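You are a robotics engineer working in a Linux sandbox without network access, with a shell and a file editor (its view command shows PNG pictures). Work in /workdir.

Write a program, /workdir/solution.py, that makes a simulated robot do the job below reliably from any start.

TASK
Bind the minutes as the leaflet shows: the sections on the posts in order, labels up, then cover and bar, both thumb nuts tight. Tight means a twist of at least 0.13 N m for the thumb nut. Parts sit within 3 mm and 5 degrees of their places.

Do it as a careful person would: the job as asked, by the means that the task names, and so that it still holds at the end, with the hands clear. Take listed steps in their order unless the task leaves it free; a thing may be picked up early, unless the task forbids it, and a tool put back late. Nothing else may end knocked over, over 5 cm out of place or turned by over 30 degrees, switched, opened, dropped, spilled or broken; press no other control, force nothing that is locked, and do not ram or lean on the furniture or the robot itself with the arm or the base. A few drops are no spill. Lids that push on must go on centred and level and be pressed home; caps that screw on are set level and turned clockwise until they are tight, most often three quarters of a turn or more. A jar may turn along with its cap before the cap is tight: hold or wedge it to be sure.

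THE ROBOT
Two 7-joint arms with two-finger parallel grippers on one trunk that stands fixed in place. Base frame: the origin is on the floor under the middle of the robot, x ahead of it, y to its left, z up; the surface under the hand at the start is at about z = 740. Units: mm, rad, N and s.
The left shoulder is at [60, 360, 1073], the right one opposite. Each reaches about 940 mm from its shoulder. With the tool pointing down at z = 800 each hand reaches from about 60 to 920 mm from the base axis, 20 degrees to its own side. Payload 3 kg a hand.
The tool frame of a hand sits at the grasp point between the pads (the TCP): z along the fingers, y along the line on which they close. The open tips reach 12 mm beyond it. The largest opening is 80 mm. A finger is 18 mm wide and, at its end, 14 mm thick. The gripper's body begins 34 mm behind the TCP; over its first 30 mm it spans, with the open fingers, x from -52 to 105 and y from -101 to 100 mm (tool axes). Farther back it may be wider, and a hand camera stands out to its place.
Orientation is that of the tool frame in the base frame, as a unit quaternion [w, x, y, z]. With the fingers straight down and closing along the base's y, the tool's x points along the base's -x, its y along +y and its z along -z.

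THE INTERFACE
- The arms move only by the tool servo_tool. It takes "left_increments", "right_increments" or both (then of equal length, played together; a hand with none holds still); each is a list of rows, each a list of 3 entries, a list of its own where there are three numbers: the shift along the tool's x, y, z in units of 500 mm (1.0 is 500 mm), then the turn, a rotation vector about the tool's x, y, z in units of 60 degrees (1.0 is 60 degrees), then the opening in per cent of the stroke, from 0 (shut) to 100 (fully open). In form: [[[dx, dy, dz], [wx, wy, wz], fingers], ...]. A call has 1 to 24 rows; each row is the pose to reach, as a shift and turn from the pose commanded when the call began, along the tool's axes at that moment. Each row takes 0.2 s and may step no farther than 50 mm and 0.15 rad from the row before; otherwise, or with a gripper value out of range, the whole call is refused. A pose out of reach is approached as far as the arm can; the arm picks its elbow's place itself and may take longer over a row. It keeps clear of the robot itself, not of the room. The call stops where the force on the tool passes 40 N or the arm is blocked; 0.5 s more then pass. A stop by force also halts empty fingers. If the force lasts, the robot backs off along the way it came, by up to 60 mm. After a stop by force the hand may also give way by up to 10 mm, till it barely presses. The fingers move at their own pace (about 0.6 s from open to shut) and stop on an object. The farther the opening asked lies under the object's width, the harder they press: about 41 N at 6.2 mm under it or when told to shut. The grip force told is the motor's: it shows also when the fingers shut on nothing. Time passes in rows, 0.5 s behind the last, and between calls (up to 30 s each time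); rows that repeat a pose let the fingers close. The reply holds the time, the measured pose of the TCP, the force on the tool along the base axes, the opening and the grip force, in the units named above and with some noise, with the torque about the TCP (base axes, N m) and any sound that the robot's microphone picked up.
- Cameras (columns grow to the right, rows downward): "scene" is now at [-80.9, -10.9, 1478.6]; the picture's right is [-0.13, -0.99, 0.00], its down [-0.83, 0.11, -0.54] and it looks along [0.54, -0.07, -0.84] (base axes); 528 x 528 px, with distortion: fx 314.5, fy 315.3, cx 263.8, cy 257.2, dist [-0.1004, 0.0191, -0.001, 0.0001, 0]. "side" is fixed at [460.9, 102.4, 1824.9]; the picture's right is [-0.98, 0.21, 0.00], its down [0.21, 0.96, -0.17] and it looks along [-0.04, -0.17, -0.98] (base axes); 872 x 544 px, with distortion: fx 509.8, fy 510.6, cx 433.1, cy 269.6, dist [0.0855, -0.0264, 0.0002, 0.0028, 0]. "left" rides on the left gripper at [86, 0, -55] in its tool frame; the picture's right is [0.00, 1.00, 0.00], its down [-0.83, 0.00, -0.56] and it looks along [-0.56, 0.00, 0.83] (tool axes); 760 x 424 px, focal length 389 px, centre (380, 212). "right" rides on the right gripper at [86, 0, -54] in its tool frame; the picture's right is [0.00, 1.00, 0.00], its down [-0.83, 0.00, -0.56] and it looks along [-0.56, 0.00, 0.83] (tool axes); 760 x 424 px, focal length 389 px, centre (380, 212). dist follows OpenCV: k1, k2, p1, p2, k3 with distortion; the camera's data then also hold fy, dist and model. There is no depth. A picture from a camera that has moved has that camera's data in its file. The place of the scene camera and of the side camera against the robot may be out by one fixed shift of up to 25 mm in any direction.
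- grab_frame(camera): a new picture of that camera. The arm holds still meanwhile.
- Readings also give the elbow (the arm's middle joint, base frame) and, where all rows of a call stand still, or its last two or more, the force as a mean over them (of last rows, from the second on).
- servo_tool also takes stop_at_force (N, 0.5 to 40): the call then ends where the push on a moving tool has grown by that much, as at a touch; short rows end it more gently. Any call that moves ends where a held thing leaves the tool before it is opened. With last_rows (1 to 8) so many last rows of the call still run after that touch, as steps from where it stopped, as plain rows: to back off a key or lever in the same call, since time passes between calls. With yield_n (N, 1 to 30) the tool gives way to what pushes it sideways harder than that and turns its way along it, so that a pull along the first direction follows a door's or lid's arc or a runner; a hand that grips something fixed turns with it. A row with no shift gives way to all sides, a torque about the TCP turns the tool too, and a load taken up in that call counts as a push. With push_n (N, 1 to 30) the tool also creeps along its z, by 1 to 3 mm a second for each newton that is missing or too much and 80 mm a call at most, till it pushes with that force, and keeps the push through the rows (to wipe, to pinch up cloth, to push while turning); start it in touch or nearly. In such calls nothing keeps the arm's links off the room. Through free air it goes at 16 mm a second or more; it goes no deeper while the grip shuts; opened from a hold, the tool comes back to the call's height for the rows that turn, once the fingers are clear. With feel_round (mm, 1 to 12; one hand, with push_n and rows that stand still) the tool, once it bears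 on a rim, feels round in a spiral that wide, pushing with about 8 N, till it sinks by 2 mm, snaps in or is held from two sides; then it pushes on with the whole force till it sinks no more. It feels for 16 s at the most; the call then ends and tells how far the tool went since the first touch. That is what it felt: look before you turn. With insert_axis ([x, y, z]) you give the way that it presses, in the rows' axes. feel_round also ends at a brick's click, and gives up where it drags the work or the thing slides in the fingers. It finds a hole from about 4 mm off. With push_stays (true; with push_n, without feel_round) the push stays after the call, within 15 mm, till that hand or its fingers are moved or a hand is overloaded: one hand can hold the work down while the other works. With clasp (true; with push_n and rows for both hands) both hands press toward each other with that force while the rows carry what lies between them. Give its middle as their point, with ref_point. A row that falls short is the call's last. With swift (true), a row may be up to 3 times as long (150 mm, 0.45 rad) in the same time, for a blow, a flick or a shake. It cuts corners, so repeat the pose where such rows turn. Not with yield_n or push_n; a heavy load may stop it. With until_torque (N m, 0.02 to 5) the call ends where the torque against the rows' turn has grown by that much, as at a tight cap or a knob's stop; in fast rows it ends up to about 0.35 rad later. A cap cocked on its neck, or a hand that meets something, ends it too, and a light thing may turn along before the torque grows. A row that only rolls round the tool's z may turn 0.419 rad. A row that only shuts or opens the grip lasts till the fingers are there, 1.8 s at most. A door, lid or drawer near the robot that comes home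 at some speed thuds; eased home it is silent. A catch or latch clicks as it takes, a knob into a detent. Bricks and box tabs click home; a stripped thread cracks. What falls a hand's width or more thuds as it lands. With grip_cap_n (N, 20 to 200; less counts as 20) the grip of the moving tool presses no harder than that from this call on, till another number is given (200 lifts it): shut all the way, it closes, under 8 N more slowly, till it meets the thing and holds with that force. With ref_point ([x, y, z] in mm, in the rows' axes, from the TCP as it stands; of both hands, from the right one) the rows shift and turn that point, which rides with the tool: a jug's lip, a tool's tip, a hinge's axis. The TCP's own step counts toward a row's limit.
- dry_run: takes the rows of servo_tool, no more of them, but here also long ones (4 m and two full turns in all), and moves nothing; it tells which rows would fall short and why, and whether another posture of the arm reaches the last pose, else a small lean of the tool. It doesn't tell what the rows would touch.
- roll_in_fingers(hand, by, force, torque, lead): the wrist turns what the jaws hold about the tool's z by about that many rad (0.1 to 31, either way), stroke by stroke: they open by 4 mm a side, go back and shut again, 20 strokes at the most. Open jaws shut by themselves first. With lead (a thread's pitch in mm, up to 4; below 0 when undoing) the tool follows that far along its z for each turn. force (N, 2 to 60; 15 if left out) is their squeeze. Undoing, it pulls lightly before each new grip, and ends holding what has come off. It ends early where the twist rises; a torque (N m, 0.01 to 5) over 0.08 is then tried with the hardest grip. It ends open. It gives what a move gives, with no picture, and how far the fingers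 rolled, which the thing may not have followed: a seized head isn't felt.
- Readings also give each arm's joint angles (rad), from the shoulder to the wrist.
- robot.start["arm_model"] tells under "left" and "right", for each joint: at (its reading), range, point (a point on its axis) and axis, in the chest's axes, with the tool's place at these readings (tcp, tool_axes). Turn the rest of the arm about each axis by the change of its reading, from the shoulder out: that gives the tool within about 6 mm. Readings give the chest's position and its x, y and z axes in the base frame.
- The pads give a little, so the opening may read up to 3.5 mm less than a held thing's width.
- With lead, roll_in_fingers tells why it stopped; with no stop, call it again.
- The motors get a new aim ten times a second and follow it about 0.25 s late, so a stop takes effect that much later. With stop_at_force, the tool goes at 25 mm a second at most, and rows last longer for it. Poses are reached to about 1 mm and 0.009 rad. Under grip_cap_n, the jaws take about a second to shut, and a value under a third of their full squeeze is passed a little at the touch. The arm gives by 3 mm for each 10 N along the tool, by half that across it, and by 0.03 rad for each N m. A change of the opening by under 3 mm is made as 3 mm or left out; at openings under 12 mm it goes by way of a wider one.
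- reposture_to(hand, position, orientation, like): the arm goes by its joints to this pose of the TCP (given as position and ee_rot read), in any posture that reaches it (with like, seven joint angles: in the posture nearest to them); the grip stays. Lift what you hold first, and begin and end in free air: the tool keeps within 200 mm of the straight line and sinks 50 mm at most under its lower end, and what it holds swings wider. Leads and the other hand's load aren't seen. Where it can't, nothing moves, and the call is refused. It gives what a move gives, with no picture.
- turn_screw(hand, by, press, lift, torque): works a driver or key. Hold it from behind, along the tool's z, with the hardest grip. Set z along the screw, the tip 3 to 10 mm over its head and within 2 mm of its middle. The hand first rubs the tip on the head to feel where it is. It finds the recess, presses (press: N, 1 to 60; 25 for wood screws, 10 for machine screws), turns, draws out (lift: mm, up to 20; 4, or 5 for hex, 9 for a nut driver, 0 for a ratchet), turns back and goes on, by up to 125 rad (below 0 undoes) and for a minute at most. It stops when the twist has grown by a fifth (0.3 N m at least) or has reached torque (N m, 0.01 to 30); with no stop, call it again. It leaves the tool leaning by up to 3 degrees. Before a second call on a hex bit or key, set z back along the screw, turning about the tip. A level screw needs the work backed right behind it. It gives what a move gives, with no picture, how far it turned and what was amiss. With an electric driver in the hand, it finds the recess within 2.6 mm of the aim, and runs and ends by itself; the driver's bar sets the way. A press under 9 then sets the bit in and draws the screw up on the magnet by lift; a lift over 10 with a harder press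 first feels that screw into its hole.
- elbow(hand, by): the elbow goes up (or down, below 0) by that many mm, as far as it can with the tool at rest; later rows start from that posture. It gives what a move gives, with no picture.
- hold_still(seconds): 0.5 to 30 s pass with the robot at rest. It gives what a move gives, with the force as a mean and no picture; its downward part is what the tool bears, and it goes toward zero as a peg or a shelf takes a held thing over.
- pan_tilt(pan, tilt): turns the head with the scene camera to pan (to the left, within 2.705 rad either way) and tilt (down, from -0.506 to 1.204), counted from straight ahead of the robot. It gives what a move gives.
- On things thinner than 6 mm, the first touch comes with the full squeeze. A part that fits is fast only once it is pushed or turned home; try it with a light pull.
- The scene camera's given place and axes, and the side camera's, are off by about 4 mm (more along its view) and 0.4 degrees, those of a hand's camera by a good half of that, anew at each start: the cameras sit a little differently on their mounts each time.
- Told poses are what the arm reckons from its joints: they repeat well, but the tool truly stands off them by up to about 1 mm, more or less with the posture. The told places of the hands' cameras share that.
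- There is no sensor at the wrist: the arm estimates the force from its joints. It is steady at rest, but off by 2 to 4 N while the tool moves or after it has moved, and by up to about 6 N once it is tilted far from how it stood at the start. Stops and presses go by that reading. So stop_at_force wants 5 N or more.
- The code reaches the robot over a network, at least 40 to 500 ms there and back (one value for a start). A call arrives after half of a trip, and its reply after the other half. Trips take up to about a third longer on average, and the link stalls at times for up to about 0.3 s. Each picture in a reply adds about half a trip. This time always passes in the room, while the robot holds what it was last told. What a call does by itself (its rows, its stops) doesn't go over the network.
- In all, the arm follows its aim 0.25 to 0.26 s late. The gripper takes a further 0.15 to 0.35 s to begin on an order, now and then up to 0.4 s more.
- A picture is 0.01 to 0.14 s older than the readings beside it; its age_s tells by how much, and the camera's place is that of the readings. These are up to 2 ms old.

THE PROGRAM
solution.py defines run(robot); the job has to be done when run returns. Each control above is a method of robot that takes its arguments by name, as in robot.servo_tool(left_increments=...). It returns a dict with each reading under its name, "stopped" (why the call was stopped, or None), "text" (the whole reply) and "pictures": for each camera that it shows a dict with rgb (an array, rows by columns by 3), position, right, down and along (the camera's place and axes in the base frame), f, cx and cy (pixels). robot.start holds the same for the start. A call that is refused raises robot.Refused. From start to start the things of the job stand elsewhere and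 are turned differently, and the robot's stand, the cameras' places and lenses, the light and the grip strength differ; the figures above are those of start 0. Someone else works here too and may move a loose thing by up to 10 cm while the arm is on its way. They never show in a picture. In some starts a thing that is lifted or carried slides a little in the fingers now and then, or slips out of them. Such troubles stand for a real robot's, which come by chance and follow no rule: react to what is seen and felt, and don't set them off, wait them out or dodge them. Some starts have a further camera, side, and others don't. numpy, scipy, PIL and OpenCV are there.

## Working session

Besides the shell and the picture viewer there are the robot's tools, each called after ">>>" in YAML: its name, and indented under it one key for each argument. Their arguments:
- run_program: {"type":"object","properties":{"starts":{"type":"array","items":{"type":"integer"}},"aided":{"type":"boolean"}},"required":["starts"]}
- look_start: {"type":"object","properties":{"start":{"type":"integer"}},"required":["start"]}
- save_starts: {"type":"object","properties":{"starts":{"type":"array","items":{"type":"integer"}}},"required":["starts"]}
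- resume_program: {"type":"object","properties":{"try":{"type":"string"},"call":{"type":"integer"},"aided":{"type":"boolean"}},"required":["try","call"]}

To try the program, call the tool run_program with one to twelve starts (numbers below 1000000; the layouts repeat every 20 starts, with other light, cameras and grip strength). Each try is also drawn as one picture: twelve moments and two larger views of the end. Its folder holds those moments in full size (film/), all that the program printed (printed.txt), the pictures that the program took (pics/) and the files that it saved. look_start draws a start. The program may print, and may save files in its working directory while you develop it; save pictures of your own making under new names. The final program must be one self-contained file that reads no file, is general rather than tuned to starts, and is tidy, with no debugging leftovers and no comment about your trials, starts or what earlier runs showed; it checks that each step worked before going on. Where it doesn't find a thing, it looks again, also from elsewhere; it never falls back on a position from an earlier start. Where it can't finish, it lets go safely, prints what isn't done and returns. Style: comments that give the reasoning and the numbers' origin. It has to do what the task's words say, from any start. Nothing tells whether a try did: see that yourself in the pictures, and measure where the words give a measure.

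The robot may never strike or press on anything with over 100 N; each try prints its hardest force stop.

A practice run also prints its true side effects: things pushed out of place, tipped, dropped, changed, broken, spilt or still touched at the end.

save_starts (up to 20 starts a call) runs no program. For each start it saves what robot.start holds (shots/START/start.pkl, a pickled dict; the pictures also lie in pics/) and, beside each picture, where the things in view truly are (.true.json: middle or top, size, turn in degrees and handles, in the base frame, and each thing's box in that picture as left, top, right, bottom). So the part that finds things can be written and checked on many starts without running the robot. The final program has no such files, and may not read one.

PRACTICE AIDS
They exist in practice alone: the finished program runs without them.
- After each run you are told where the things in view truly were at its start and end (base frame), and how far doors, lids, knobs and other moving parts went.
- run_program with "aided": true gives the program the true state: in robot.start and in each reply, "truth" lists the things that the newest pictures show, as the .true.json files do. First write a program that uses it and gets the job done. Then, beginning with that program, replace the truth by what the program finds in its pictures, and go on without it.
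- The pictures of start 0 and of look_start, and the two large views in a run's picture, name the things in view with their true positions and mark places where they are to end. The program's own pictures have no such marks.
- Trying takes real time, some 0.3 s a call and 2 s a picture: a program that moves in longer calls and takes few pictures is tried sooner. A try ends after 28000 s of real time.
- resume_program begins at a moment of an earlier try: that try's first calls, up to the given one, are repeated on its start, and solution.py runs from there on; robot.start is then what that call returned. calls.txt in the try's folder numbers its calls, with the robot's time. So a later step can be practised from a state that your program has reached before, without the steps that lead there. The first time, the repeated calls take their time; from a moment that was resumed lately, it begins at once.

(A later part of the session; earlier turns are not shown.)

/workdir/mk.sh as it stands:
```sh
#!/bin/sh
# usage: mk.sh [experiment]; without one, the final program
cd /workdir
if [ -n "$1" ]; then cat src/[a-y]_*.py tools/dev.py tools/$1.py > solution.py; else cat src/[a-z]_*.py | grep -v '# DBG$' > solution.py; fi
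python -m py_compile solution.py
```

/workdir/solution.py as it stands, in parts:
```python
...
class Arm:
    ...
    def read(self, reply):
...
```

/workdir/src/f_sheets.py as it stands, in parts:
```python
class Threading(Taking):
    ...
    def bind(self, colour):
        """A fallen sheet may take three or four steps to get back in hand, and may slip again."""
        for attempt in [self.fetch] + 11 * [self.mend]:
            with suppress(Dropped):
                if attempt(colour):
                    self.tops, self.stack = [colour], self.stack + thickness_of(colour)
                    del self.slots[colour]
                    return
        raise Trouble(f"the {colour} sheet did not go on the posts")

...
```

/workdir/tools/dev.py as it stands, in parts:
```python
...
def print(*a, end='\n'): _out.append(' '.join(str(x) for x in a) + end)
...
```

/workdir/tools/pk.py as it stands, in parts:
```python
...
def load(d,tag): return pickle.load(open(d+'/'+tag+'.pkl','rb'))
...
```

View /workdir/runs/094_start480/film.png

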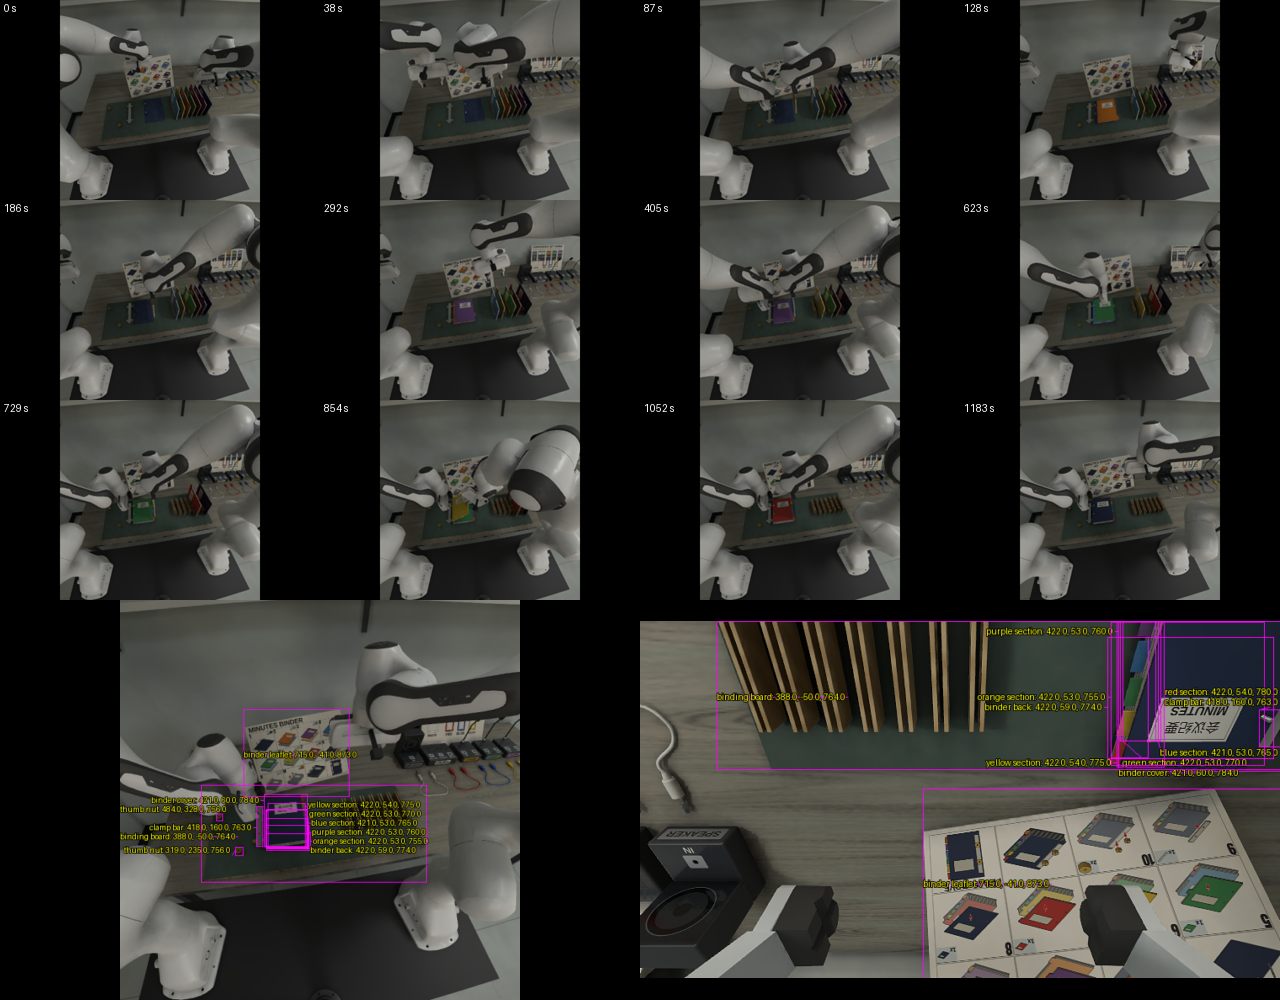

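```bash
cd /workdir; ls runs/094_start480 runs/094_start480/film start0 start0/pics; ls shots | head -3; python - <<'EOF'
import json,glob
f=glob.glob('/workdir/shots/*/pics/*scene*.true.json')[0]
print(f); print(json.dumps(json.load(open(f)))[:2500])
EOF
```

```text
runs/094_start480:
calls.txt
drop_171.pkl
drop_267.pkl
drop_363.pkl
drop_461.pkl
drop_557.pkl
drop_652.pkl
drop_72.pkl
film
film.png
log.pkl
out.txt
pics
printed.txt
solution.py

runs/094_start480/film:
00_0s.png
01_38s.png
02_87s.png
03_128s.png
04_186s.png
05_292s.png
06_405s.png
07_623s.png
08_729s.png
09_854s.png
10_1052s.png
11_1183s.png

start0:
pics

start0/pics:
000_left.json
000_left.png
000_right.json
000_right.png
000_scene.json
000_scene.png
000_side.json
000_side.png
0
1
10
/workdir/shots/3/pics/000_scene.true.json
{"time_s": 0.0, "things": [{"name": "orange section", "centre": [408.0, -218.0, 829.0], "size": [161.0, 210.0, 5.0], "yaw": 44.0, "tilt": 90, "foot_top_z": [749.0, 910.0], "box": [314, 234, 336, 319]}, {"name": "purple section", "centre": [408.0, -335.0, 829.0], "size": [161.0, 210.0, 5.0], "yaw": 43.0, "tilt": 90, "foot_top_z": [749.0, 910.0], "box": [350, 233, 379, 317]}, {"name": "blue section", "centre": [408.0, -140.0, 829.0], "size": [161.0, 210.0, 5.0], "yaw": 43.0, "tilt": 90, "foot_top_z": [749.0, 910.0], "box": [291, 235, 306, 320]}, {"name": "green section", "centre": [408.0, -257.0, 829.0], "size": [161.0, 210.0, 5.0], "yaw": 42.0, "tilt": 90, "foot_top_z": [749.0, 910.0], "box": [326, 233, 351, 318]}, {"name": "yellow section", "centre": [408.0, -179.0, 829.0], "size": [161.0, 210.0, 5.0], "yaw": 41.0, "tilt": 90, "foot_top_z": [749.0, 910.0], "box": [302, 234, 321, 320]}, {"name": "red section", "centre": [408.0, -296.0, 829.0], "size": [161.0, 210.0, 5.0], "yaw": 40.0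, "tilt": 90, "foot_top_z": [749.0, 910.0], "box": [339, 231, 365, 317]}, {"name": "binder cover", "centre": [408.0, -374.0, 825.0], "size": [152.0, 216.0, 3.0], "yaw": -57.0, "tilt": 90, "foot_top_z": [749.0, 901.0], "box": [362, 231, 394, 317]}, {"name": "clamp bar", "centre": [418.0, 210.0, 763.0], "size": [20.0, 180.0, 4.0], "yaw": -90.0, "tilt": 0, "foot_top_z": [761.0, 765.0], "box": [178, 268, 192, 315]}, {"name": "thumb nut", "centre": [295.0, 331.0, 756.0], "size": [24.0, 24.0, 14.0], "yaw": 95.0, "tilt": 0, "foot_top_z": [749.0, 763.0], "box": [135, 322, 145, 331]}, {"name": "thumb nut", "centre": [404.0, 149.0, 756.0], "size": [24.0, 24.0, 14.0], "yaw": -96.0, "tilt": 0, "foot_top_z": [749.0, 763.0], "box": [201, 290, 208, 298]}, {"name": "binder leaflet", "centre": [673.0, 7.0, 873.0], "size": [420.0, 193.0, 265.0], "yaw": -93.0, "tilt": 0, "foot_top_z": [740.0, 1005.0], "box": [183, 167, 310, 254]}, {"name": "loudspeaker", "centre": [713.0, -550.0, 816.0], "size": [110.0, 130.0, 152.0], "yaw": -90.0, "tilt": 0, "foot_top_z": [740.0, 892.0], "box": [368, 184, 411, 236]}, {"name": "white plug", "centre": [585.0, -554.0, 747.0], "size": [15.0, 15.0, 69.0], "yaw": -90.0, "tilt": 90, "foot_top_z": [740.0, 755.0], "box": [394, 240, 402, 254]}, {"name": "binder back", "centre": [423.0, 20.0, 774.0], "size": [152.0, 216.0, 50.0], "yaw": -90.0, "tilt": 0, "foot_top_z": [749.0, 799.0], "box": [220, 262, 271, 320]}, {"name": "binding board", "centre": [388.0, 0.0, 764.0], "siz
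```

```bash
cd /workdir; sed -i 's/for attempt in \[self.fetch\] + 11 \* \[self.mend\]:/for attempt in [self.fetch] + 16 * [self.mend]:/' src/f_sheets.py; grep -n "self.mend\]" src/f_sheets.py; rm -rf tmp/src_096; cp -r src tmp/src_096; ./mk.sh && echo BUILT; grep -n -i -E "DBG|trial|start [0-9]|earlier|runs/|open\(|pickle|truth|tested|tried|sleep" solution.py; grep -n "#" solution.py | wc -l; sed -n 1,60p solution.py; tail -20 solution.py
```

```text
143:        for attempt in [self.fetch] + 16 * [self.mend]:
BUILT
1749:        """The thread takes six and a half turns, or ten strokes; from then on the nut is tried.
112
"""Binds the minutes: six sections in the leaflet's order, the cover, the bar and two thumb nuts.

The holes are only 0.6 mm wider than the posts, so every fit is guided by the left hand's camera,
which is first calibrated on the posts' tips. The right hand takes each sheet from the rack by its
top edge, hooks it on the tips at a slant and lets it down. The left hand lays the bar and screws
on the nuts. Each step is checked, and what slips out of a hand is sought and taken anew.

Lengths are in mm and angles in degrees, unless a comment says otherwise. Scores run from 0 to 1;
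their limits lie between what the sought thing gives in a picture and what its background gives.
"""
from contextlib import suppress
from itertools import combinations, product

import cv2
import numpy as np
from scipy import ndimage
from scipy.optimize import least_squares, linear_sum_assignment, minimize
from scipy.spatial.transform import Rotation

X, Y, Z = np.eye(3)
DOWN = np.diag([-1.0, 1.0, -1.0])   # fingers down, closing along y, camera toward the robot

# Sizes of the kit in mm, as measured from pictures. Heights count from the board's top.
BOARD_T = 9.0
BOARD_Z = 740.0 + BOARD_T           # on the table; refined from the post tips
PLATE = (216.0, 152.0)              # back and cover: along the spine, across it
PLATE_T, SECTION_T = 3.0, 5.0
SECTION = SECTION_LENGTH, SECTION_HEIGHT = 210.0, 150.0
HOLE_TO_EDGE = 138.0                # from the line of the holes to the far edge, in all sheets
POST_TO_SPINE, POST_GAP, POST_H = 14.0, 80.0, 50.0
POST_R, POST_TOP_R, POST_CHAMFER = 2.5, 1.6, 1.4
HOLE_R = 2.8
BAR, BAR_T, BAR_TOP = (180.0, 20.0), 4.0, 16.0
NUT_R, NUT_H, NUT_HOLE_R = 12.0, 14.0, 2.5
KNURL_H, COLLAR_R = 10.0, 7.0       # a nut is a knurled disc on a collar; it screws on collar first
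TAB_WIDTH, TAB_HEIGHT = 35.0, 11.0
SLOT_PITCH, RACK_FACE = 39.0, 8.0   # from a slot's middle to the outer faces of its two plates
RACK_PLATE = (120.0, 40.0)
BY_RACK = 45.0                      # a sheet whose foot is this near to the first slot can lean on the rack
LEAFLET_NORMAL = np.array([-0.82, 0.0, 0.57])   # it leans back by 35 degrees
SECTIONS = 6
STUB_H = POST_H - 2 * PLATE_T - SECTIONS * SECTION_T - BAR_T    # what is left of a post over the bar
HIGH = 1120.0                       # a hand at this height clears the leaflet, the tallest thing here
GLARE = 245                         # a grey level from which the camera clips, and colours pale
PAIR = np.array([[-POST_GAP / 2, 0, 0], [POST_GAP / 2, 0, 0]])   # two posts or holes, from their middle


class Trouble(Exception):
    """A step failed in a way that the program cannot mend."""


class Dropped(Exception):
    """What a hand held has slipped out of it."""


# ---------------------------------------------------------------- geometry

def rot(axis, degrees):
    return Rotation.from_rotvec(np.radians(degrees) * np.asarray(axis, float)).as_matrix()

            if hand.holding:
                with suppress(Dropped):
                    hand.lift_to(self.floor + FINGER_TIP, step=10.0, stop_at_force=6)
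            hand.release(hand.opening + 16)
            self.park(hand)


def run(robot):
    job = Job(robot)
    undone = ["the sections", "the cover", "the bar", "the first thumb nut", "the second thumb nut"]
    try:
        for step in job.steps():
            undone.remove(step)
        print("The minutes are bound and both thumb nuts are tight.")
    except Exception as why:        # whatever stops the job, the hands have to let go and clear
        print(f"Stopped: {why}. Not done: {', '.join(undone)}.")
    try:
        job.clear_hands()
    except (Trouble, robot.Refused) as why:
        print(f"The hands may not be clear: {why}.")
```

>>> run_program:
  starts: [515,516,517,518,519,520,521,522,523,524,525,526]

```text
start 515: the program ran to its end; ended at 678 s after 385 calls; force stops 0; side effects: none; picture: runs/097_start515/film.png
truly, at the start (base frame, mm): orange section middle [608.0, -168.0, 829.0], turned 44.0 degrees; purple section middle [608.0, -285.0, 829.0], turned 43.0 degrees; blue section middle [608.0, -90.0, 829.0], turned 42.0 degrees; green section middle [608.0, -207.0, 829.0], turned 42.0 degrees; yellow section middle [608.0, -129.0, 829.0], turned 41.0 degrees; red section middle [608.0, -246.0, 829.0], turned 40.0 degrees; binder cover middle [608.0, -324.0, 825.0], turned -55.0 degrees; clamp bar middle [618.0, 260.0, 763.0], turned -90.0 degrees; thumb nut middle [605.0, 342.0, 756.0], turned 69.0 degrees; thumb nut middle [525.0, 402.0, 756.0], turned 100.0 degrees; binder back middle [623.0, 70.0, 774.0], turned -90.0 degrees; binding board middle [588.0, 50.0, 764.0], turned -90.0 degrees; binder leaflet middle [906.0, 130.0, 873.0], turned -89.0 degrees
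truly, at the end (base frame, mm): orange section middle [622.0, 66.0, 755.0], turned -90.0 degrees; purple section middle [622.0, 66.0, 760.0], turned -90.0 degrees; blue section middle [622.0, 66.0, 765.0], turned -90.0 degrees; green section middle [622.0, 66.0, 770.0], turned -90.0 degrees; yellow section middle [622.0, 66.0, 775.0], turned -90.0 degrees; red section middle [622.0, 65.0, 780.0], turned -90.0 degrees; binder cover middle [622.0, 71.0, 784.0], turned -90.0 degrees; clamp bar middle [622.0, 134.0, 787.0], turned -90.0 degrees; thumb nut middle [581.0, 134.0, 796.0], turned -91.0 degrees; thumb nut middle [661.0, 134.0, 796.0], turned -142.0 degrees
The minutes are bound and both thumb nuts are tight.

start 516: the program ran to its end; ended at 785 s after 388 calls; force stops 0; side effects: none; picture: runs/097_start516/film.png
truly, at the start (base frame, mm): orange section middle [458.0, -218.0, 829.0], turned 38.0 degrees; purple section middle [458.0, -335.0, 829.0], turned 38.0 degrees; blue section middle [458.0, -140.0, 829.0], turned 37.0 degrees; green section middle [458.0, -257.0, 829.0], turned 36.0 degrees; yellow section middle [458.0, -179.0, 829.0], turned 36.0 degrees; red section middle [458.0, -296.0, 829.0], turned 35.0 degrees; binder cover middle [458.0, -374.0, 825.0], turned -49.0 degrees; clamp bar middle [468.0, 210.0, 763.0], turned -90.0 degrees; thumb nut middle [422.0, 379.0, 756.0], turned 111.0 degrees; thumb nut middle [561.0, 346.0, 756.0], turned -145.0 degrees; binder back middle [473.0, 20.0, 774.0], turned -90.0 degrees; binding board middle [438.0, 0.0, 764.0], turned -90.0 degrees; binder leaflet middle [763.0, 40.0, 873.0], turned -83.0 degrees; white plug middle [635.0, -554.0, 747.0], turned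 -90.0 degrees; white lead middle [544.0, -590.0, 743.0]
truly, at the end (base frame, mm): orange section middle [473.0, 13.0, 755.0], turned -91.0 degrees; purple section middle [473.0, 13.0, 760.0], turned -91.0 degrees; blue section middle [473.0, 13.0, 765.0], turned -91.0 degrees; green section middle [473.0, 13.0, 770.0], turned -91.0 degrees; yellow section middle [473.0, 13.0, 775.0], turned -91.0 degrees; red section middle [473.0, 13.0, 780.0], turned -91.0 degrees; binder cover middle [473.0, 18.0, 784.0], turned -91.0 degrees; clamp bar middle [473.0, 80.0, 787.0], turned -91.0 degrees; thumb nut middle [513.0, 81.0, 796.0], turned -114.0 degrees; thumb nut middle [433.0, 81.0, 796.0], turned 34.0 degrees; white lead middle [544.0, -590.0, 743.0]; white plug middle [635.0, -554.0, 747.0], turned -90.0 degrees; white plug middle [635.0, -626.0, 747.0], turned -90.0 degrees
The minutes are bound and both thumb nuts are tight.

start 517: the program ran to its end; ended at 730 s after 377 calls; force stops 0; side effects: none; picture: runs/097_start517/film.png
truly, at the start (base frame, mm): orange section middle [558.0, -218.0, 829.0], turned 35.0 degrees; purple section middle [558.0, -335.0, 829.0], turned 34.0 degrees; blue section middle [558.0, -140.0, 829.0], turned 34.0 degrees; green section middle [558.0, -257.0, 829.0], turned 33.0 degrees; yellow section middle [558.0, -179.0, 829.0], turned 32.0 degrees; red section middle [558.0, -296.0, 829.0], turned 32.0 degrees; binder cover middle [558.0, -374.0, 825.0], turned -47.0 degrees; clamp bar middle [568.0, 210.0, 763.0], turned -90.0 degrees; thumb nut middle [675.0, 325.0, 756.0], turned 33.0 degrees; thumb nut middle [583.0, 253.0, 756.0], turned -4.0 degrees; binder back middle [573.0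, 20.0, 774.0], turned -90.0 degrees; binding board middle [538.0, 0.0, 764.0], turned -90.0 degrees; binder leaflet middle [838.0, 29.0, 873.0], turned -96.0 degrees; white lead middle [644.0, -590.0, 743.0]; white plug middle [735.0, -554.0, 747.0], turned -90.0 degrees; white plug middle [735.0, -626.0, 747.0], turned -90.0 degrees
truly, at the end (base frame, mm): orange section middle [573.0, 17.0, 755.0], turned -89.0 degrees; purple section middle [574.0, 17.0, 760.0], turned -89.0 degrees; blue section middle [573.0, 17.0, 765.0], turned -89.0 degrees; green section middle [573.0, 17.0, 770.0], turned -89.0 degrees; yellow section middle [573.0, 17.0, 775.0], turned -89.0 degrees; red section middle [573.0, 17.0, 780.0], turned -89.0 degrees; binder cover middle [573.0, 23.0, 784.0], turned -89.0 degrees; clamp bar middle [573.0, 86.0, 787.0], turned -89.0 degrees; thumb nut middle [532.0, 85.0, 796.0], turned -146.0 degrees; thumb nut middle [612.0, 86.0, 796.0], turned 129.0 degrees; white lead middle [644.0, -590.0, 743.0]
The minutes are bound and both thumb nuts are tight.

start 518: the program ran to its end; ended at 704 s after 372 calls; force stops 0; side effects: none; picture: runs/097_start518/film.png
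truly, at the start (base frame, mm): orange section middle [458.0, -118.0, 829.0], turned 37.0 degrees; purple section middle [458.0, -235.0, 829.0], turned 36.0 degrees; blue section middle [458.0, -40.0, 829.0], turned 36.0 degrees; green section middle [458.0, -157.0, 829.0], turned 35.0 degrees; yellow section middle [458.0, -79.0, 829.0], turned 35.0 degrees; red section middle [458.0, -196.0, 829.0], turned 34.0 degrees; binder cover middle [458.0, -274.0, 825.0], turned -49.0 degrees; clamp bar middle [468.0, 310.0, 763.0], turned -90.0 degrees; thumb nut middle [452.0, 436.0, 756.0], turned -20.0 degrees; thumb nut middle [538.0, 351.0, 756.0], turned -36.0 degrees; binder leaflet middle [741.0, 52.0, 873.0], turned -94.0 degrees; binder back middle [473.0, 120.0, 774.0], turned -90.0 degrees; binding board middle [438.0, 100.0, 764.0], turned -90.0 degrees; white plug middle [635.0, -454.0, 747.0], turned -90.0 degrees; loudspeaker middle [763.0, -450.0, 816.0], turned -90.0 degrees; white lead middle [544.0, -490.0, 743.0]
truly, at the end (base frame, mm): orange section middle [473.0, 115.0, 755.0], turned -90.0 degrees; purple section middle [473.0, 115.0, 760.0], turned -90.0 degrees; blue section middle [473.0, 115.0, 765.0], turned -90.0 degrees; green section middle [473.0, 115.0, 770.0], turned -90.0 degrees; yellow section middle [472.0, 115.0, 775.0], turned -90.0 degrees; red section middle [473.0, 114.0, 780.0], turned -90.0 degrees; binder cover middle [473.0, 120.0, 784.0], turned -90.0 degrees; clamp bar middle [473.0, 183.0, 787.0], turned -90.0 degrees; thumb nut middle [513.0, 183.0, 796.0], turned 98.0 degrees; thumb nut middle [433.0, 183.0, 796.0], turned 153.0 degrees; white lead middle [544.0, -490.0, 743.0]; white plug middle [635.0, -454.0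, 747.0], turned -90.0 degrees; white plug middle [635.0, -526.0, 747.0], turned -90.0 degrees
The minutes are bound and both thumb nuts are tight.

start 519: the program ran to its end; ended at 840 s after 467 calls; force stops 0; side effects: none; picture: runs/097_start519/film.png
truly, at the start (base frame, mm): orange section middle [608.0, -218.0, 829.0], turned 40.0 degrees; purple section middle [608.0, -335.0, 829.0], turned 39.0 degrees; blue section middle [608.0, -140.0, 829.0], turned 38.0 degrees; green section middle [608.0, -257.0, 829.0], turned 38.0 degrees; yellow section middle [608.0, -179.0, 829.0], turned 37.0 degrees; red section middle [608.0, -296.0, 829.0], turned 36.0 degrees; binder cover middle [608.0, -374.0, 825.0], turned -54.0 degrees; clamp bar middle [618.0, 210.0, 763.0], turned -90.0 degrees; thumb nut middle [619.0, 128.0, 756.0], turned -55.0 degrees; thumb nut middle [564.0, 266.0, 756.0], turned 58.0 degrees; binder back middle [623.0, 20.0, 774.0], turned -90.0 degrees; binding board middle [588.0, 0.0, 764.0], turned -90.0 degrees; binder leaflet middle [910.0, -6.0, 873.0], turned -82.0 degrees; white lead middle [694.0, -590.0, 743.0]; white plug middle [785.0, -554.0, 747.0], turned -90.0 degrees
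truly, at the end (base frame, mm): orange section middle [623.0, 16.0, 755.0], turned -90.0 degrees; purple section middle [623.0, 16.0, 760.0], turned -90.0 degrees; blue section middle [623.0, 16.0, 765.0], turned -90.0 degrees; green section middle [624.0, 16.0, 770.0], turned -90.0 degrees; yellow section middle [623.0, 16.0, 775.0], turned -90.0 degrees; red section middle [623.0, 16.0, 780.0], turned -90.0 degrees; binder cover middle [623.0, 22.0, 784.0], turned -90.0 degrees; clamp bar middle [623.0, 84.0, 787.0], turned -90.0 degrees; thumb nut middle [663.0, 85.0, 796.0], turned 38.0 degrees; thumb nut middle [583.0, 84.0, 796.0], turned -115.0 degrees
The minutes are bound and both thumb nuts are tight.

start 520: the program ran to its end; ended at 698 s after 370 calls; force stops 0; side effects: none; picture: runs/097_start520/film.png
truly, at the start (base frame, mm): orange section middle [408.0, -268.0, 829.0], turned 41.0 degrees; purple section middle [408.0, -385.0, 829.0], turned 40.0 degrees; blue section middle [408.0, -190.0, 829.0], turned 40.0 degrees; green section middle [408.0, -307.0, 829.0], turned 39.0 degrees; yellow section middle [408.0, -229.0, 829.0], turned 38.0 degrees; red section middle [408.0, -346.0, 829.0], turned 38.0 degrees; binder cover middle [408.0, -424.0, 825.0], turned -52.0 degrees; clamp bar middle [418.0, 160.0, 763.0], turned -90.0 degrees; thumb nut middle [484.0, 328.0, 756.0], turned 1.0 degrees; thumb nut middle [319.0, 235.0, 756.0], turned 61.0 degrees; binder leaflet middle [715.0, -41.0, 873.0], turned -79.0 degrees; binder back middle [423.0, -30.0, 774.0], turned -90.0 degrees; binding board middle [388.0, -50.0, 764.0], turned -90.0 degrees; white plug middle [585.0, -604.0, 747.0], turned -90.0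 degrees; white lead middle [494.0, -640.0, 743.0]
truly, at the end (base frame, mm): orange section middle [424.0, -34.0, 755.0], turned -90.0 degrees; purple section middle [423.0, -34.0, 760.0], turned -90.0 degrees; blue section middle [423.0, -34.0, 765.0], turned -90.0 degrees; green section middle [423.0, -34.0, 770.0], turned -90.0 degrees; yellow section middle [423.0, -34.0, 775.0], turned -90.0 degrees; red section middle [423.0, -34.0, 780.0], turned -90.0 degrees; binder cover middle [423.0, -28.0, 784.0], turned -90.0 degrees; clamp bar middle [423.0, 35.0, 787.0], turned -90.0 degrees; thumb nut middle [383.0, 34.0, 796.0], turned -167.0 degrees; thumb nut middle [463.0, 34.0, 796.0], turned -172.0 degrees; white lead middle [494.0, -640.0, 743.0]; white plug middle [585.0, -604.0, 747.0], turned -90.0 degrees; white plug middle [585.0, -676.0, 747.0], turned -90.0 degrees; loudspeaker middle [713.0, -600.0, 816.0], turned -90.0 degrees
The minutes are bound and both thumb nuts are tight.

start 521: the program ran to its end; ended at 960 s after 528 calls; force stops 0; side effects: none; picture: runs/097_start521/film.png
truly, at the start (base frame, mm): orange section middle [558.0, -168.0, 829.0], turned 39.0 degrees; purple section middle [558.0, -285.0, 829.0], turned 38.0 degrees; blue section middle [558.0, -90.0, 829.0], turned 37.0 degrees; green section middle [558.0, -207.0, 829.0], turned 37.0 degrees; yellow section middle [558.0, -129.0, 829.0], turned 36.0 degrees; red section middle [558.0, -246.0, 829.0], turned 36.0 degrees; binder cover middle [558.0, -324.0, 825.0], turned -52.0 degrees; clamp bar middle [568.0, 260.0, 763.0], turned -90.0 degrees; thumb nut middle [691.0, 250.0, 756.0], turned 149.0 degrees; thumb nut middle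 [435.0, 351.0, 756.0], turned 85.0 degrees; binder back middle [573.0, 70.0, 774.0], turned -90.0 degrees; binding board middle [538.0, 50.0, 764.0], turned -90.0 degrees; white lead middle [644.0, -540.0, 743.0]; binder leaflet middle [821.0, -41.0, 873.0], turned -93.0 degrees; white plug middle [735.0, -504.0, 747.0], turned -90.0 degrees; white plug middle [735.0, -576.0, 747.0], turned -90.0 degrees
truly, at the end (base frame, mm): orange section middle [573.0, 62.0, 755.0], turned -90.0 degrees; purple section middle [573.0, 62.0, 760.0], turned -90.0 degrees; blue section middle [573.0, 62.0, 765.0], turned -90.0 degrees; green section middle [573.0, 62.0, 770.0], turned -90.0 degrees; yellow section middle [572.0, 62.0, 775.0], turned -90.0 degrees; red section middle [572.0, 62.0, 780.0], turned -90.0 degrees; binder cover middle [573.0, 68.0, 784.0], turned -90.0 degrees; clamp bar middle [573.0, 130.0, 787.0], turned -90.0 degrees; thumb nut middle [613.0, 130.0, 796.0], turned -81.0 degrees; thumb nut middle [533.0, 131.0, 796.0], turned -75.0 degrees; white lead middle [644.0, -540.0, 743.0]
The minutes are bound and both thumb nuts are tight.

start 522: the program ran to its end; ended at 727 s after 375 calls; force stops 0; side effects: none; picture: runs/097_start522/film.png
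truly, at the start (base frame, mm): orange section middle [558.0, -268.0, 829.0], turned 49.0 degrees; purple section middle [558.0, -385.0, 829.0], turned 48.0 degrees; blue section middle [558.0, -190.0, 829.0], turned 47.0 degrees; green section middle [558.0, -307.0, 829.0], turned 46.0 degrees; yellow section middle [558.0, -229.0, 829.0], turned 45.0 degrees; red section middle [558.0, -346.0, 829.0], turned 44.0 degrees; binder cover middle [558.0, -424.0, 825.0], turned -59.0 degrees; clamp bar middle [568.0, 160.0, 763.0], turned -90.0 degrees; thumb nut middle [470.0, 301.0, 756.0], turned -37.0 degrees; thumb nut middle [466.0, 233.0, 756.0], turned -8.0 degrees; binder back middle [573.0, -30.0, 774.0], turned -90.0 degrees; binding board middle [538.0, -50.0, 764.0], turned -90.0 degrees
truly, at the end (base frame, mm): orange section middle [577.0, -36.0, 755.0], turned -90.0 degrees; purple section middle [577.0, -36.0, 760.0], turned -90.0 degrees; blue section middle [576.0, -36.0, 765.0], turned -90.0 degrees; green section middle [576.0, -36.0, 770.0], turned -90.0 degrees; yellow section middle [577.0, -36.0, 775.0], turned -90.0 degrees; red section middle [576.0, -36.0, 780.0], turned -90.0 degrees; binder cover middle [576.0, -30.0, 784.0], turned -90.0 degrees; clamp bar middle [577.0, 32.0, 787.0], turned -90.0 degrees; thumb nut middle [536.0, 32.0, 796.0], turned 148.0 degrees; thumb nut middle [616.0, 32.0, 796.0], turned 126.0 degrees; white lead middle [644.0, -640.0, 743.0]
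The minutes are bound and both thumb nuts are tight.

start 523: the program ran to its end; ended at 753 s after 398 calls; force stops 0; side effects: none; picture: runs/097_start523/film.png
truly, at the start (base frame, mm): orange section middle [408.0, -218.0, 829.0], turned 44.0 degrees; purple section middle [408.0, -335.0, 829.0], turned 43.0 degrees; blue section middle [408.0, -140.0, 829.0], turned 43.0 degrees; green section middle [408.0, -257.0, 829.0], turned 42.0 degrees; yellow section middle [408.0, -179.0, 829.0], turned 41.0 degrees; red section middle [408.0, -296.0, 829.0], turned 40.0 degrees; binder cover middle [408.0, -374.0, 825.0], turned -57.0 degrees; clamp bar middle [418.0, 210.0, 763.0], turned -90.0 degrees; thumb nut middle [295.0, 331.0, 756.0], turned 95.0 degrees; thumb nut middle [404.0, 149.0, 756.0], turned -96.0 degrees; binder leaflet middle [673.0, 7.0, 873.0], turned -93.0 degrees; binder back middle [423.0, 20.0, 774.0], turned -90.0 degrees; binding board middle [388.0, 0.0, 764.0], turned -90.0 degrees; white plug middle [585.0, -554.0, 747.0], turned -90.0 degrees; loudspeaker middle [713.0, -550.0, 816.0], turned -90.0 degrees; white lead middle [494.0, -590.0, 743.0]
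truly, at the end (base frame, mm): orange section middle [424.0, 18.0, 755.0], turned -90.0 degrees; purple section middle [424.0, 18.0, 760.0], turned -90.0 degrees; blue section middle [423.0, 18.0, 765.0], turned -90.0 degrees; green section middle [423.0, 18.0, 770.0], turned -90.0 degrees; yellow section middle [423.0, 18.0, 775.0], turned -90.0 degrees; red section middle [423.0, 17.0, 780.0], turned -90.0 degrees; binder cover middle [424.0, 23.0, 784.0], turned -90.0 degrees; clamp bar middle [424.0, 86.0, 787.0], turned -90.0 degrees; thumb nut middle [383.0, 86.0, 796.0], turned -83.0 degrees; thumb nut middle [463.0, 86.0, 796.0], turned 37.0 degrees; white lead middle [494.0, -590.0, 743.0]; white plug middle [585.0, -554.0, 747.0], turned -90.0 degrees; white plug middle [585.0, -626.0, 747.0], turned -90.0 degrees; loudspeaker middle [713.0, -550.0, 816.0], turned -90.0 degrees
The minutes are bound and both thumb nuts are tight.

start 524: the program ran to its end; ended at 717 s after 413 calls; force stops 0; side effects: none; picture: runs/097_start524/film.png
truly, at the start (base frame, mm): orange section middle [508.0, -268.0, 829.0], turned 35.0 degrees; purple section middle [508.0, -385.0, 829.0], turned 35.0 degrees; blue section middle [508.0, -190.0, 829.0], turned 34.0 degrees; green section middle [508.0, -307.0, 829.0], turned 34.0 degrees; yellow section middle [508.0, -229.0, 829.0], turned 33.0 degrees; red section middle [508.0, -346.0, 829.0], turned 32.0 degrees; binder cover middle [508.0, -424.0, 825.0], turned -51.0 degrees; clamp bar middle [518.0, 160.0, 763.0], turned -90.0 degrees; thumb nut middle [635.0, 107.0, 756.0], turned 123.0 degrees; thumb nut middle [435.0, 78.0, 756.0], turned 126.0 degrees; binder leaflet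 middle [777.0, -3.0, 873.0], turned -86.0 degrees; binder back middle [523.0, -30.0, 774.0], turned -90.0 degrees; binding board middle [488.0, -50.0, 764.0], turned -90.0 degrees; white plug middle [685.0, -604.0, 747.0], turned -90.0 degrees; white lead middle [594.0, -640.0, 743.0]; white plug middle [685.0, -676.0, 747.0], turned -90.0 degrees
truly, at the end (base frame, mm): orange section middle [525.0, -33.0, 755.0], turned -90.0 degrees; purple section middle [525.0, -33.0, 760.0], turned -90.0 degrees; blue section middle [525.0, -33.0, 765.0], turned -90.0 degrees; green section middle [525.0, -33.0, 770.0], turned -90.0 degrees; yellow section middle [525.0, -33.0, 775.0], turned -90.0 degrees; red section middle [525.0, -33.0, 780.0], turned -90.0 degrees; binder cover middle [525.0, -28.0, 784.0], turned -90.0 degrees; clamp bar middle [525.0, 35.0, 787.0], turned -90.0 degrees; thumb nut middle [485.0, 35.0, 796.0], turned -36.0 degrees; thumb nut middle [565.0, 35.0, 796.0], turned -108.0 degrees; white lead middle [594.0, -640.0, 743.0]
The minutes are bound and both thumb nuts are tight.

start 525: the program ran to its end; ended at 902 s after 423 calls; force stops 0; side effects: none; picture: runs/097_start525/film.png
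truly, at the start (base frame, mm): orange section middle [558.0, -168.0, 829.0], turned 41.0 degrees; purple section middle [558.0, -285.0, 829.0], turned 40.0 degrees; blue section middle [558.0, -90.0, 829.0], turned 39.0 degrees; green section middle [558.0, -207.0, 829.0], turned 39.0 degrees; yellow section middle [558.0, -129.0, 829.0], turned 38.0 degrees; red section middle [558.0, -246.0, 829.0], turned 37.0 degrees; binder cover middle [558.0, -324.0, 825.0], turned -57.0 degrees; clamp bar middle [568.0, 260.0, 763.0], turned -90.0 degrees; thumb nut middle [589.0, 191.0, 756.0], turned -16.0 degrees; thumb nut middle [439.0, 163.0, 756.0], turned -99.0 degrees; binder back middle [573.0, 70.0, 774.0], turned -90.0 degrees; binding board middle [538.0, 50.0, 764.0], turned -90.0 degrees; binder leaflet middle [858.0, -3.0, 873.0], turned -83.0 degrees; white lead middle [644.0, -540.0, 743.0]; white plug middle [735.0, -504.0, 747.0], turned -90.0 degrees; white plug middle [735.0, -576.0, 747.0], turned -90.0 degrees
truly, at the end (base frame, mm): orange section middle [564.0, 67.0, 755.0], turned -87.0 degrees; purple section middle [565.0, 67.0, 760.0], turned -87.0 degrees; blue section middle [564.0, 67.0, 765.0], turned -87.0 degrees; green section middle [564.0, 67.0, 770.0], turned -87.0 degrees; yellow section middle [563.0, 67.0, 775.0], turned -87.0 degrees; red section middle [564.0, 67.0, 780.0], turned -87.0 degrees; binder cover middle [564.0, 73.0, 784.0], turned -87.0 degrees; clamp bar middle [560.0, 135.0, 787.0], turned -87.0 degrees; thumb nut middle [520.0, 133.0, 796.0], turned 168.0 degrees; thumb nut middle [600.0, 137.0, 796.0], turned -54.0 degrees; white lead middle [644.0, -540.0, 743.0]
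The minutes are bound and both thumb nuts are tight.

start 526: the program ran to its end; ended at 740 s after 380 calls; force stops 0; side effects: none; picture: runs/097_start526/film.png
truly, at the start (base frame, mm): orange section middle [458.0, -318.0, 829.0], turned 31.0 degrees; purple section middle [458.0, -435.0, 829.0], turned 31.0 degrees; blue section middle [458.0, -240.0, 829.0], turned 30.0 degrees; green section middle [458.0, -357.0, 829.0], turned 30.0 degrees; yellow section middle [458.0, -279.0, 829.0], turned 29.0 degrees; red section middle [458.0, -396.0, 829.0], turned 29.0 degrees; binder cover middle [458.0, -474.0, 825.0], turned -45.0 degrees; clamp bar middle [468.0, 110.0, 763.0], turned -90.0 degrees; thumb nut middle [573.0, 180.0, 756.0], turned -161.0 degrees; thumb nut middle [557.0, 43.0, 756.0], turned -68.0 degrees; binder back middle [473.0, -80.0, 774.0], turned -90.0 degrees; binding board middle [438.0, -100.0, 764.0], turned -90.0 degrees; binder leaflet middle [741.0, 5.0, 873.0], turned -92.0 degrees; white lead middle [544.0, -690.0, 743.0]; white plug middle [635.0, -654.0, 747.0], turned -90.0 degrees; white plug middle [635.0, -726.0, 747.0], turned -90.0 degrees
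truly, at the end (base frame, mm): orange section middle [470.0, -86.0, 755.0], turned -90.0 degrees; purple section middle [471.0, -86.0, 760.0], turned -90.0 degrees; blue section middle [470.0, -87.0, 765.0], turned -90.0 degrees; green section middle [470.0, -86.0, 770.0], turned -90.0 degrees; yellow section middle [470.0, -86.0, 775.0], turned -90.0 degrees; red section middle [470.0, -86.0, 780.0], turned -90.0 degrees; binder cover middle [470.0, -81.0, 784.0], turned -90.0 degrees; clamp bar middle [471.0, -19.0, 787.0], turned -90.0 degrees; thumb nut middle [430.0, -18.0, 796.0], turned 36.0 degrees; thumb nut middle [510.0, -18.0, 796.0], turned 73.0 degrees; white lead middle [544.0, -690.0, 743.0]; white plug middle [635.0, -654.0, 747.0], turned -90.0 degrees; white plug middle [635.0, -726.0, 747.0], turned -90.0 degrees
The minutes are bound and both thumb nuts are tight.
```

```bash
cd /workdir; ls runs | tail -15; ls runs/097_start521; for d in runs/097_start5*; do echo "== $d $(wc -l < $d/calls.txt)"; cat $d/printed.txt | tail -8; done; head -20 runs/097_start521/calls.txt
```

```text
096_start512
096_start513
096_start514
097_start515
097_start516
097_start517
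097_start518
097_start519
097_start520
097_start521
097_start522
097_start523
097_start524
097_start525
097_start526
calls.txt
film
film.png
pics
printed.txt
solution.py
== runs/097_start515 385
The minutes are bound and both thumb nuts are tight.
== runs/097_start516 388
The minutes are bound and both thumb nuts are tight.
== runs/097_start517 377
The minutes are bound and both thumb nuts are tight.
== runs/097_start518 372
The minutes are bound and both thumb nuts are tight.
== runs/097_start519 467
The minutes are bound and both thumb nuts are tight.
== runs/097_start520 370
The minutes are bound and both thumb nuts are tight.
== runs/097_start521 528
The minutes are bound and both thumb nuts are tight.
== runs/097_start522 375
The minutes are bound and both thumb nuts are tight.
== runs/097_start523 398
The minutes are bound and both thumb nuts are tight.
== runs/097_start524 413
The minutes are bound and both thumb nuts are tight.
== runs/097_start525 423
The minutes are bound and both thumb nuts are tight.
== runs/097_start526 380
The minutes are bound and both thumb nuts are tight.
1 1.0 s servo_tool
2 3.5 s servo_tool
3 5.7 s servo_tool
4 5.8 s grab_frame
5 9.0 s servo_tool
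6 9.0 s grab_frame
7 13.0 s servo_tool
8 13.1 s grab_frame
9 16.3 s servo_tool
10 16.4 s grab_frame
11 20.0 s servo_tool
12 20.1 s grab_frame
13 22.1 s servo_tool
14 23.8 s servo_tool
15 25.1 s servo_tool
16 30.1 s servo_tool
17 30.1 s grab_frame
18 32.6 s servo_tool
19 32.7 s grab_frame
20 33.7 s servo_tool
```

```bash
cd /workdir; wc solution.py; python3 -c "import ast;ast.parse(open('solution.py').read());print('ok')"; grep -n -i "DBG\|open(\|pickle\|trial\|truth" solution.py | head; ls -la solution.py
```

```text
 1852 12758 98078 solution.py
ok
-rw-r--r-- 1 agent agent 98078 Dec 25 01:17 solution.py
```

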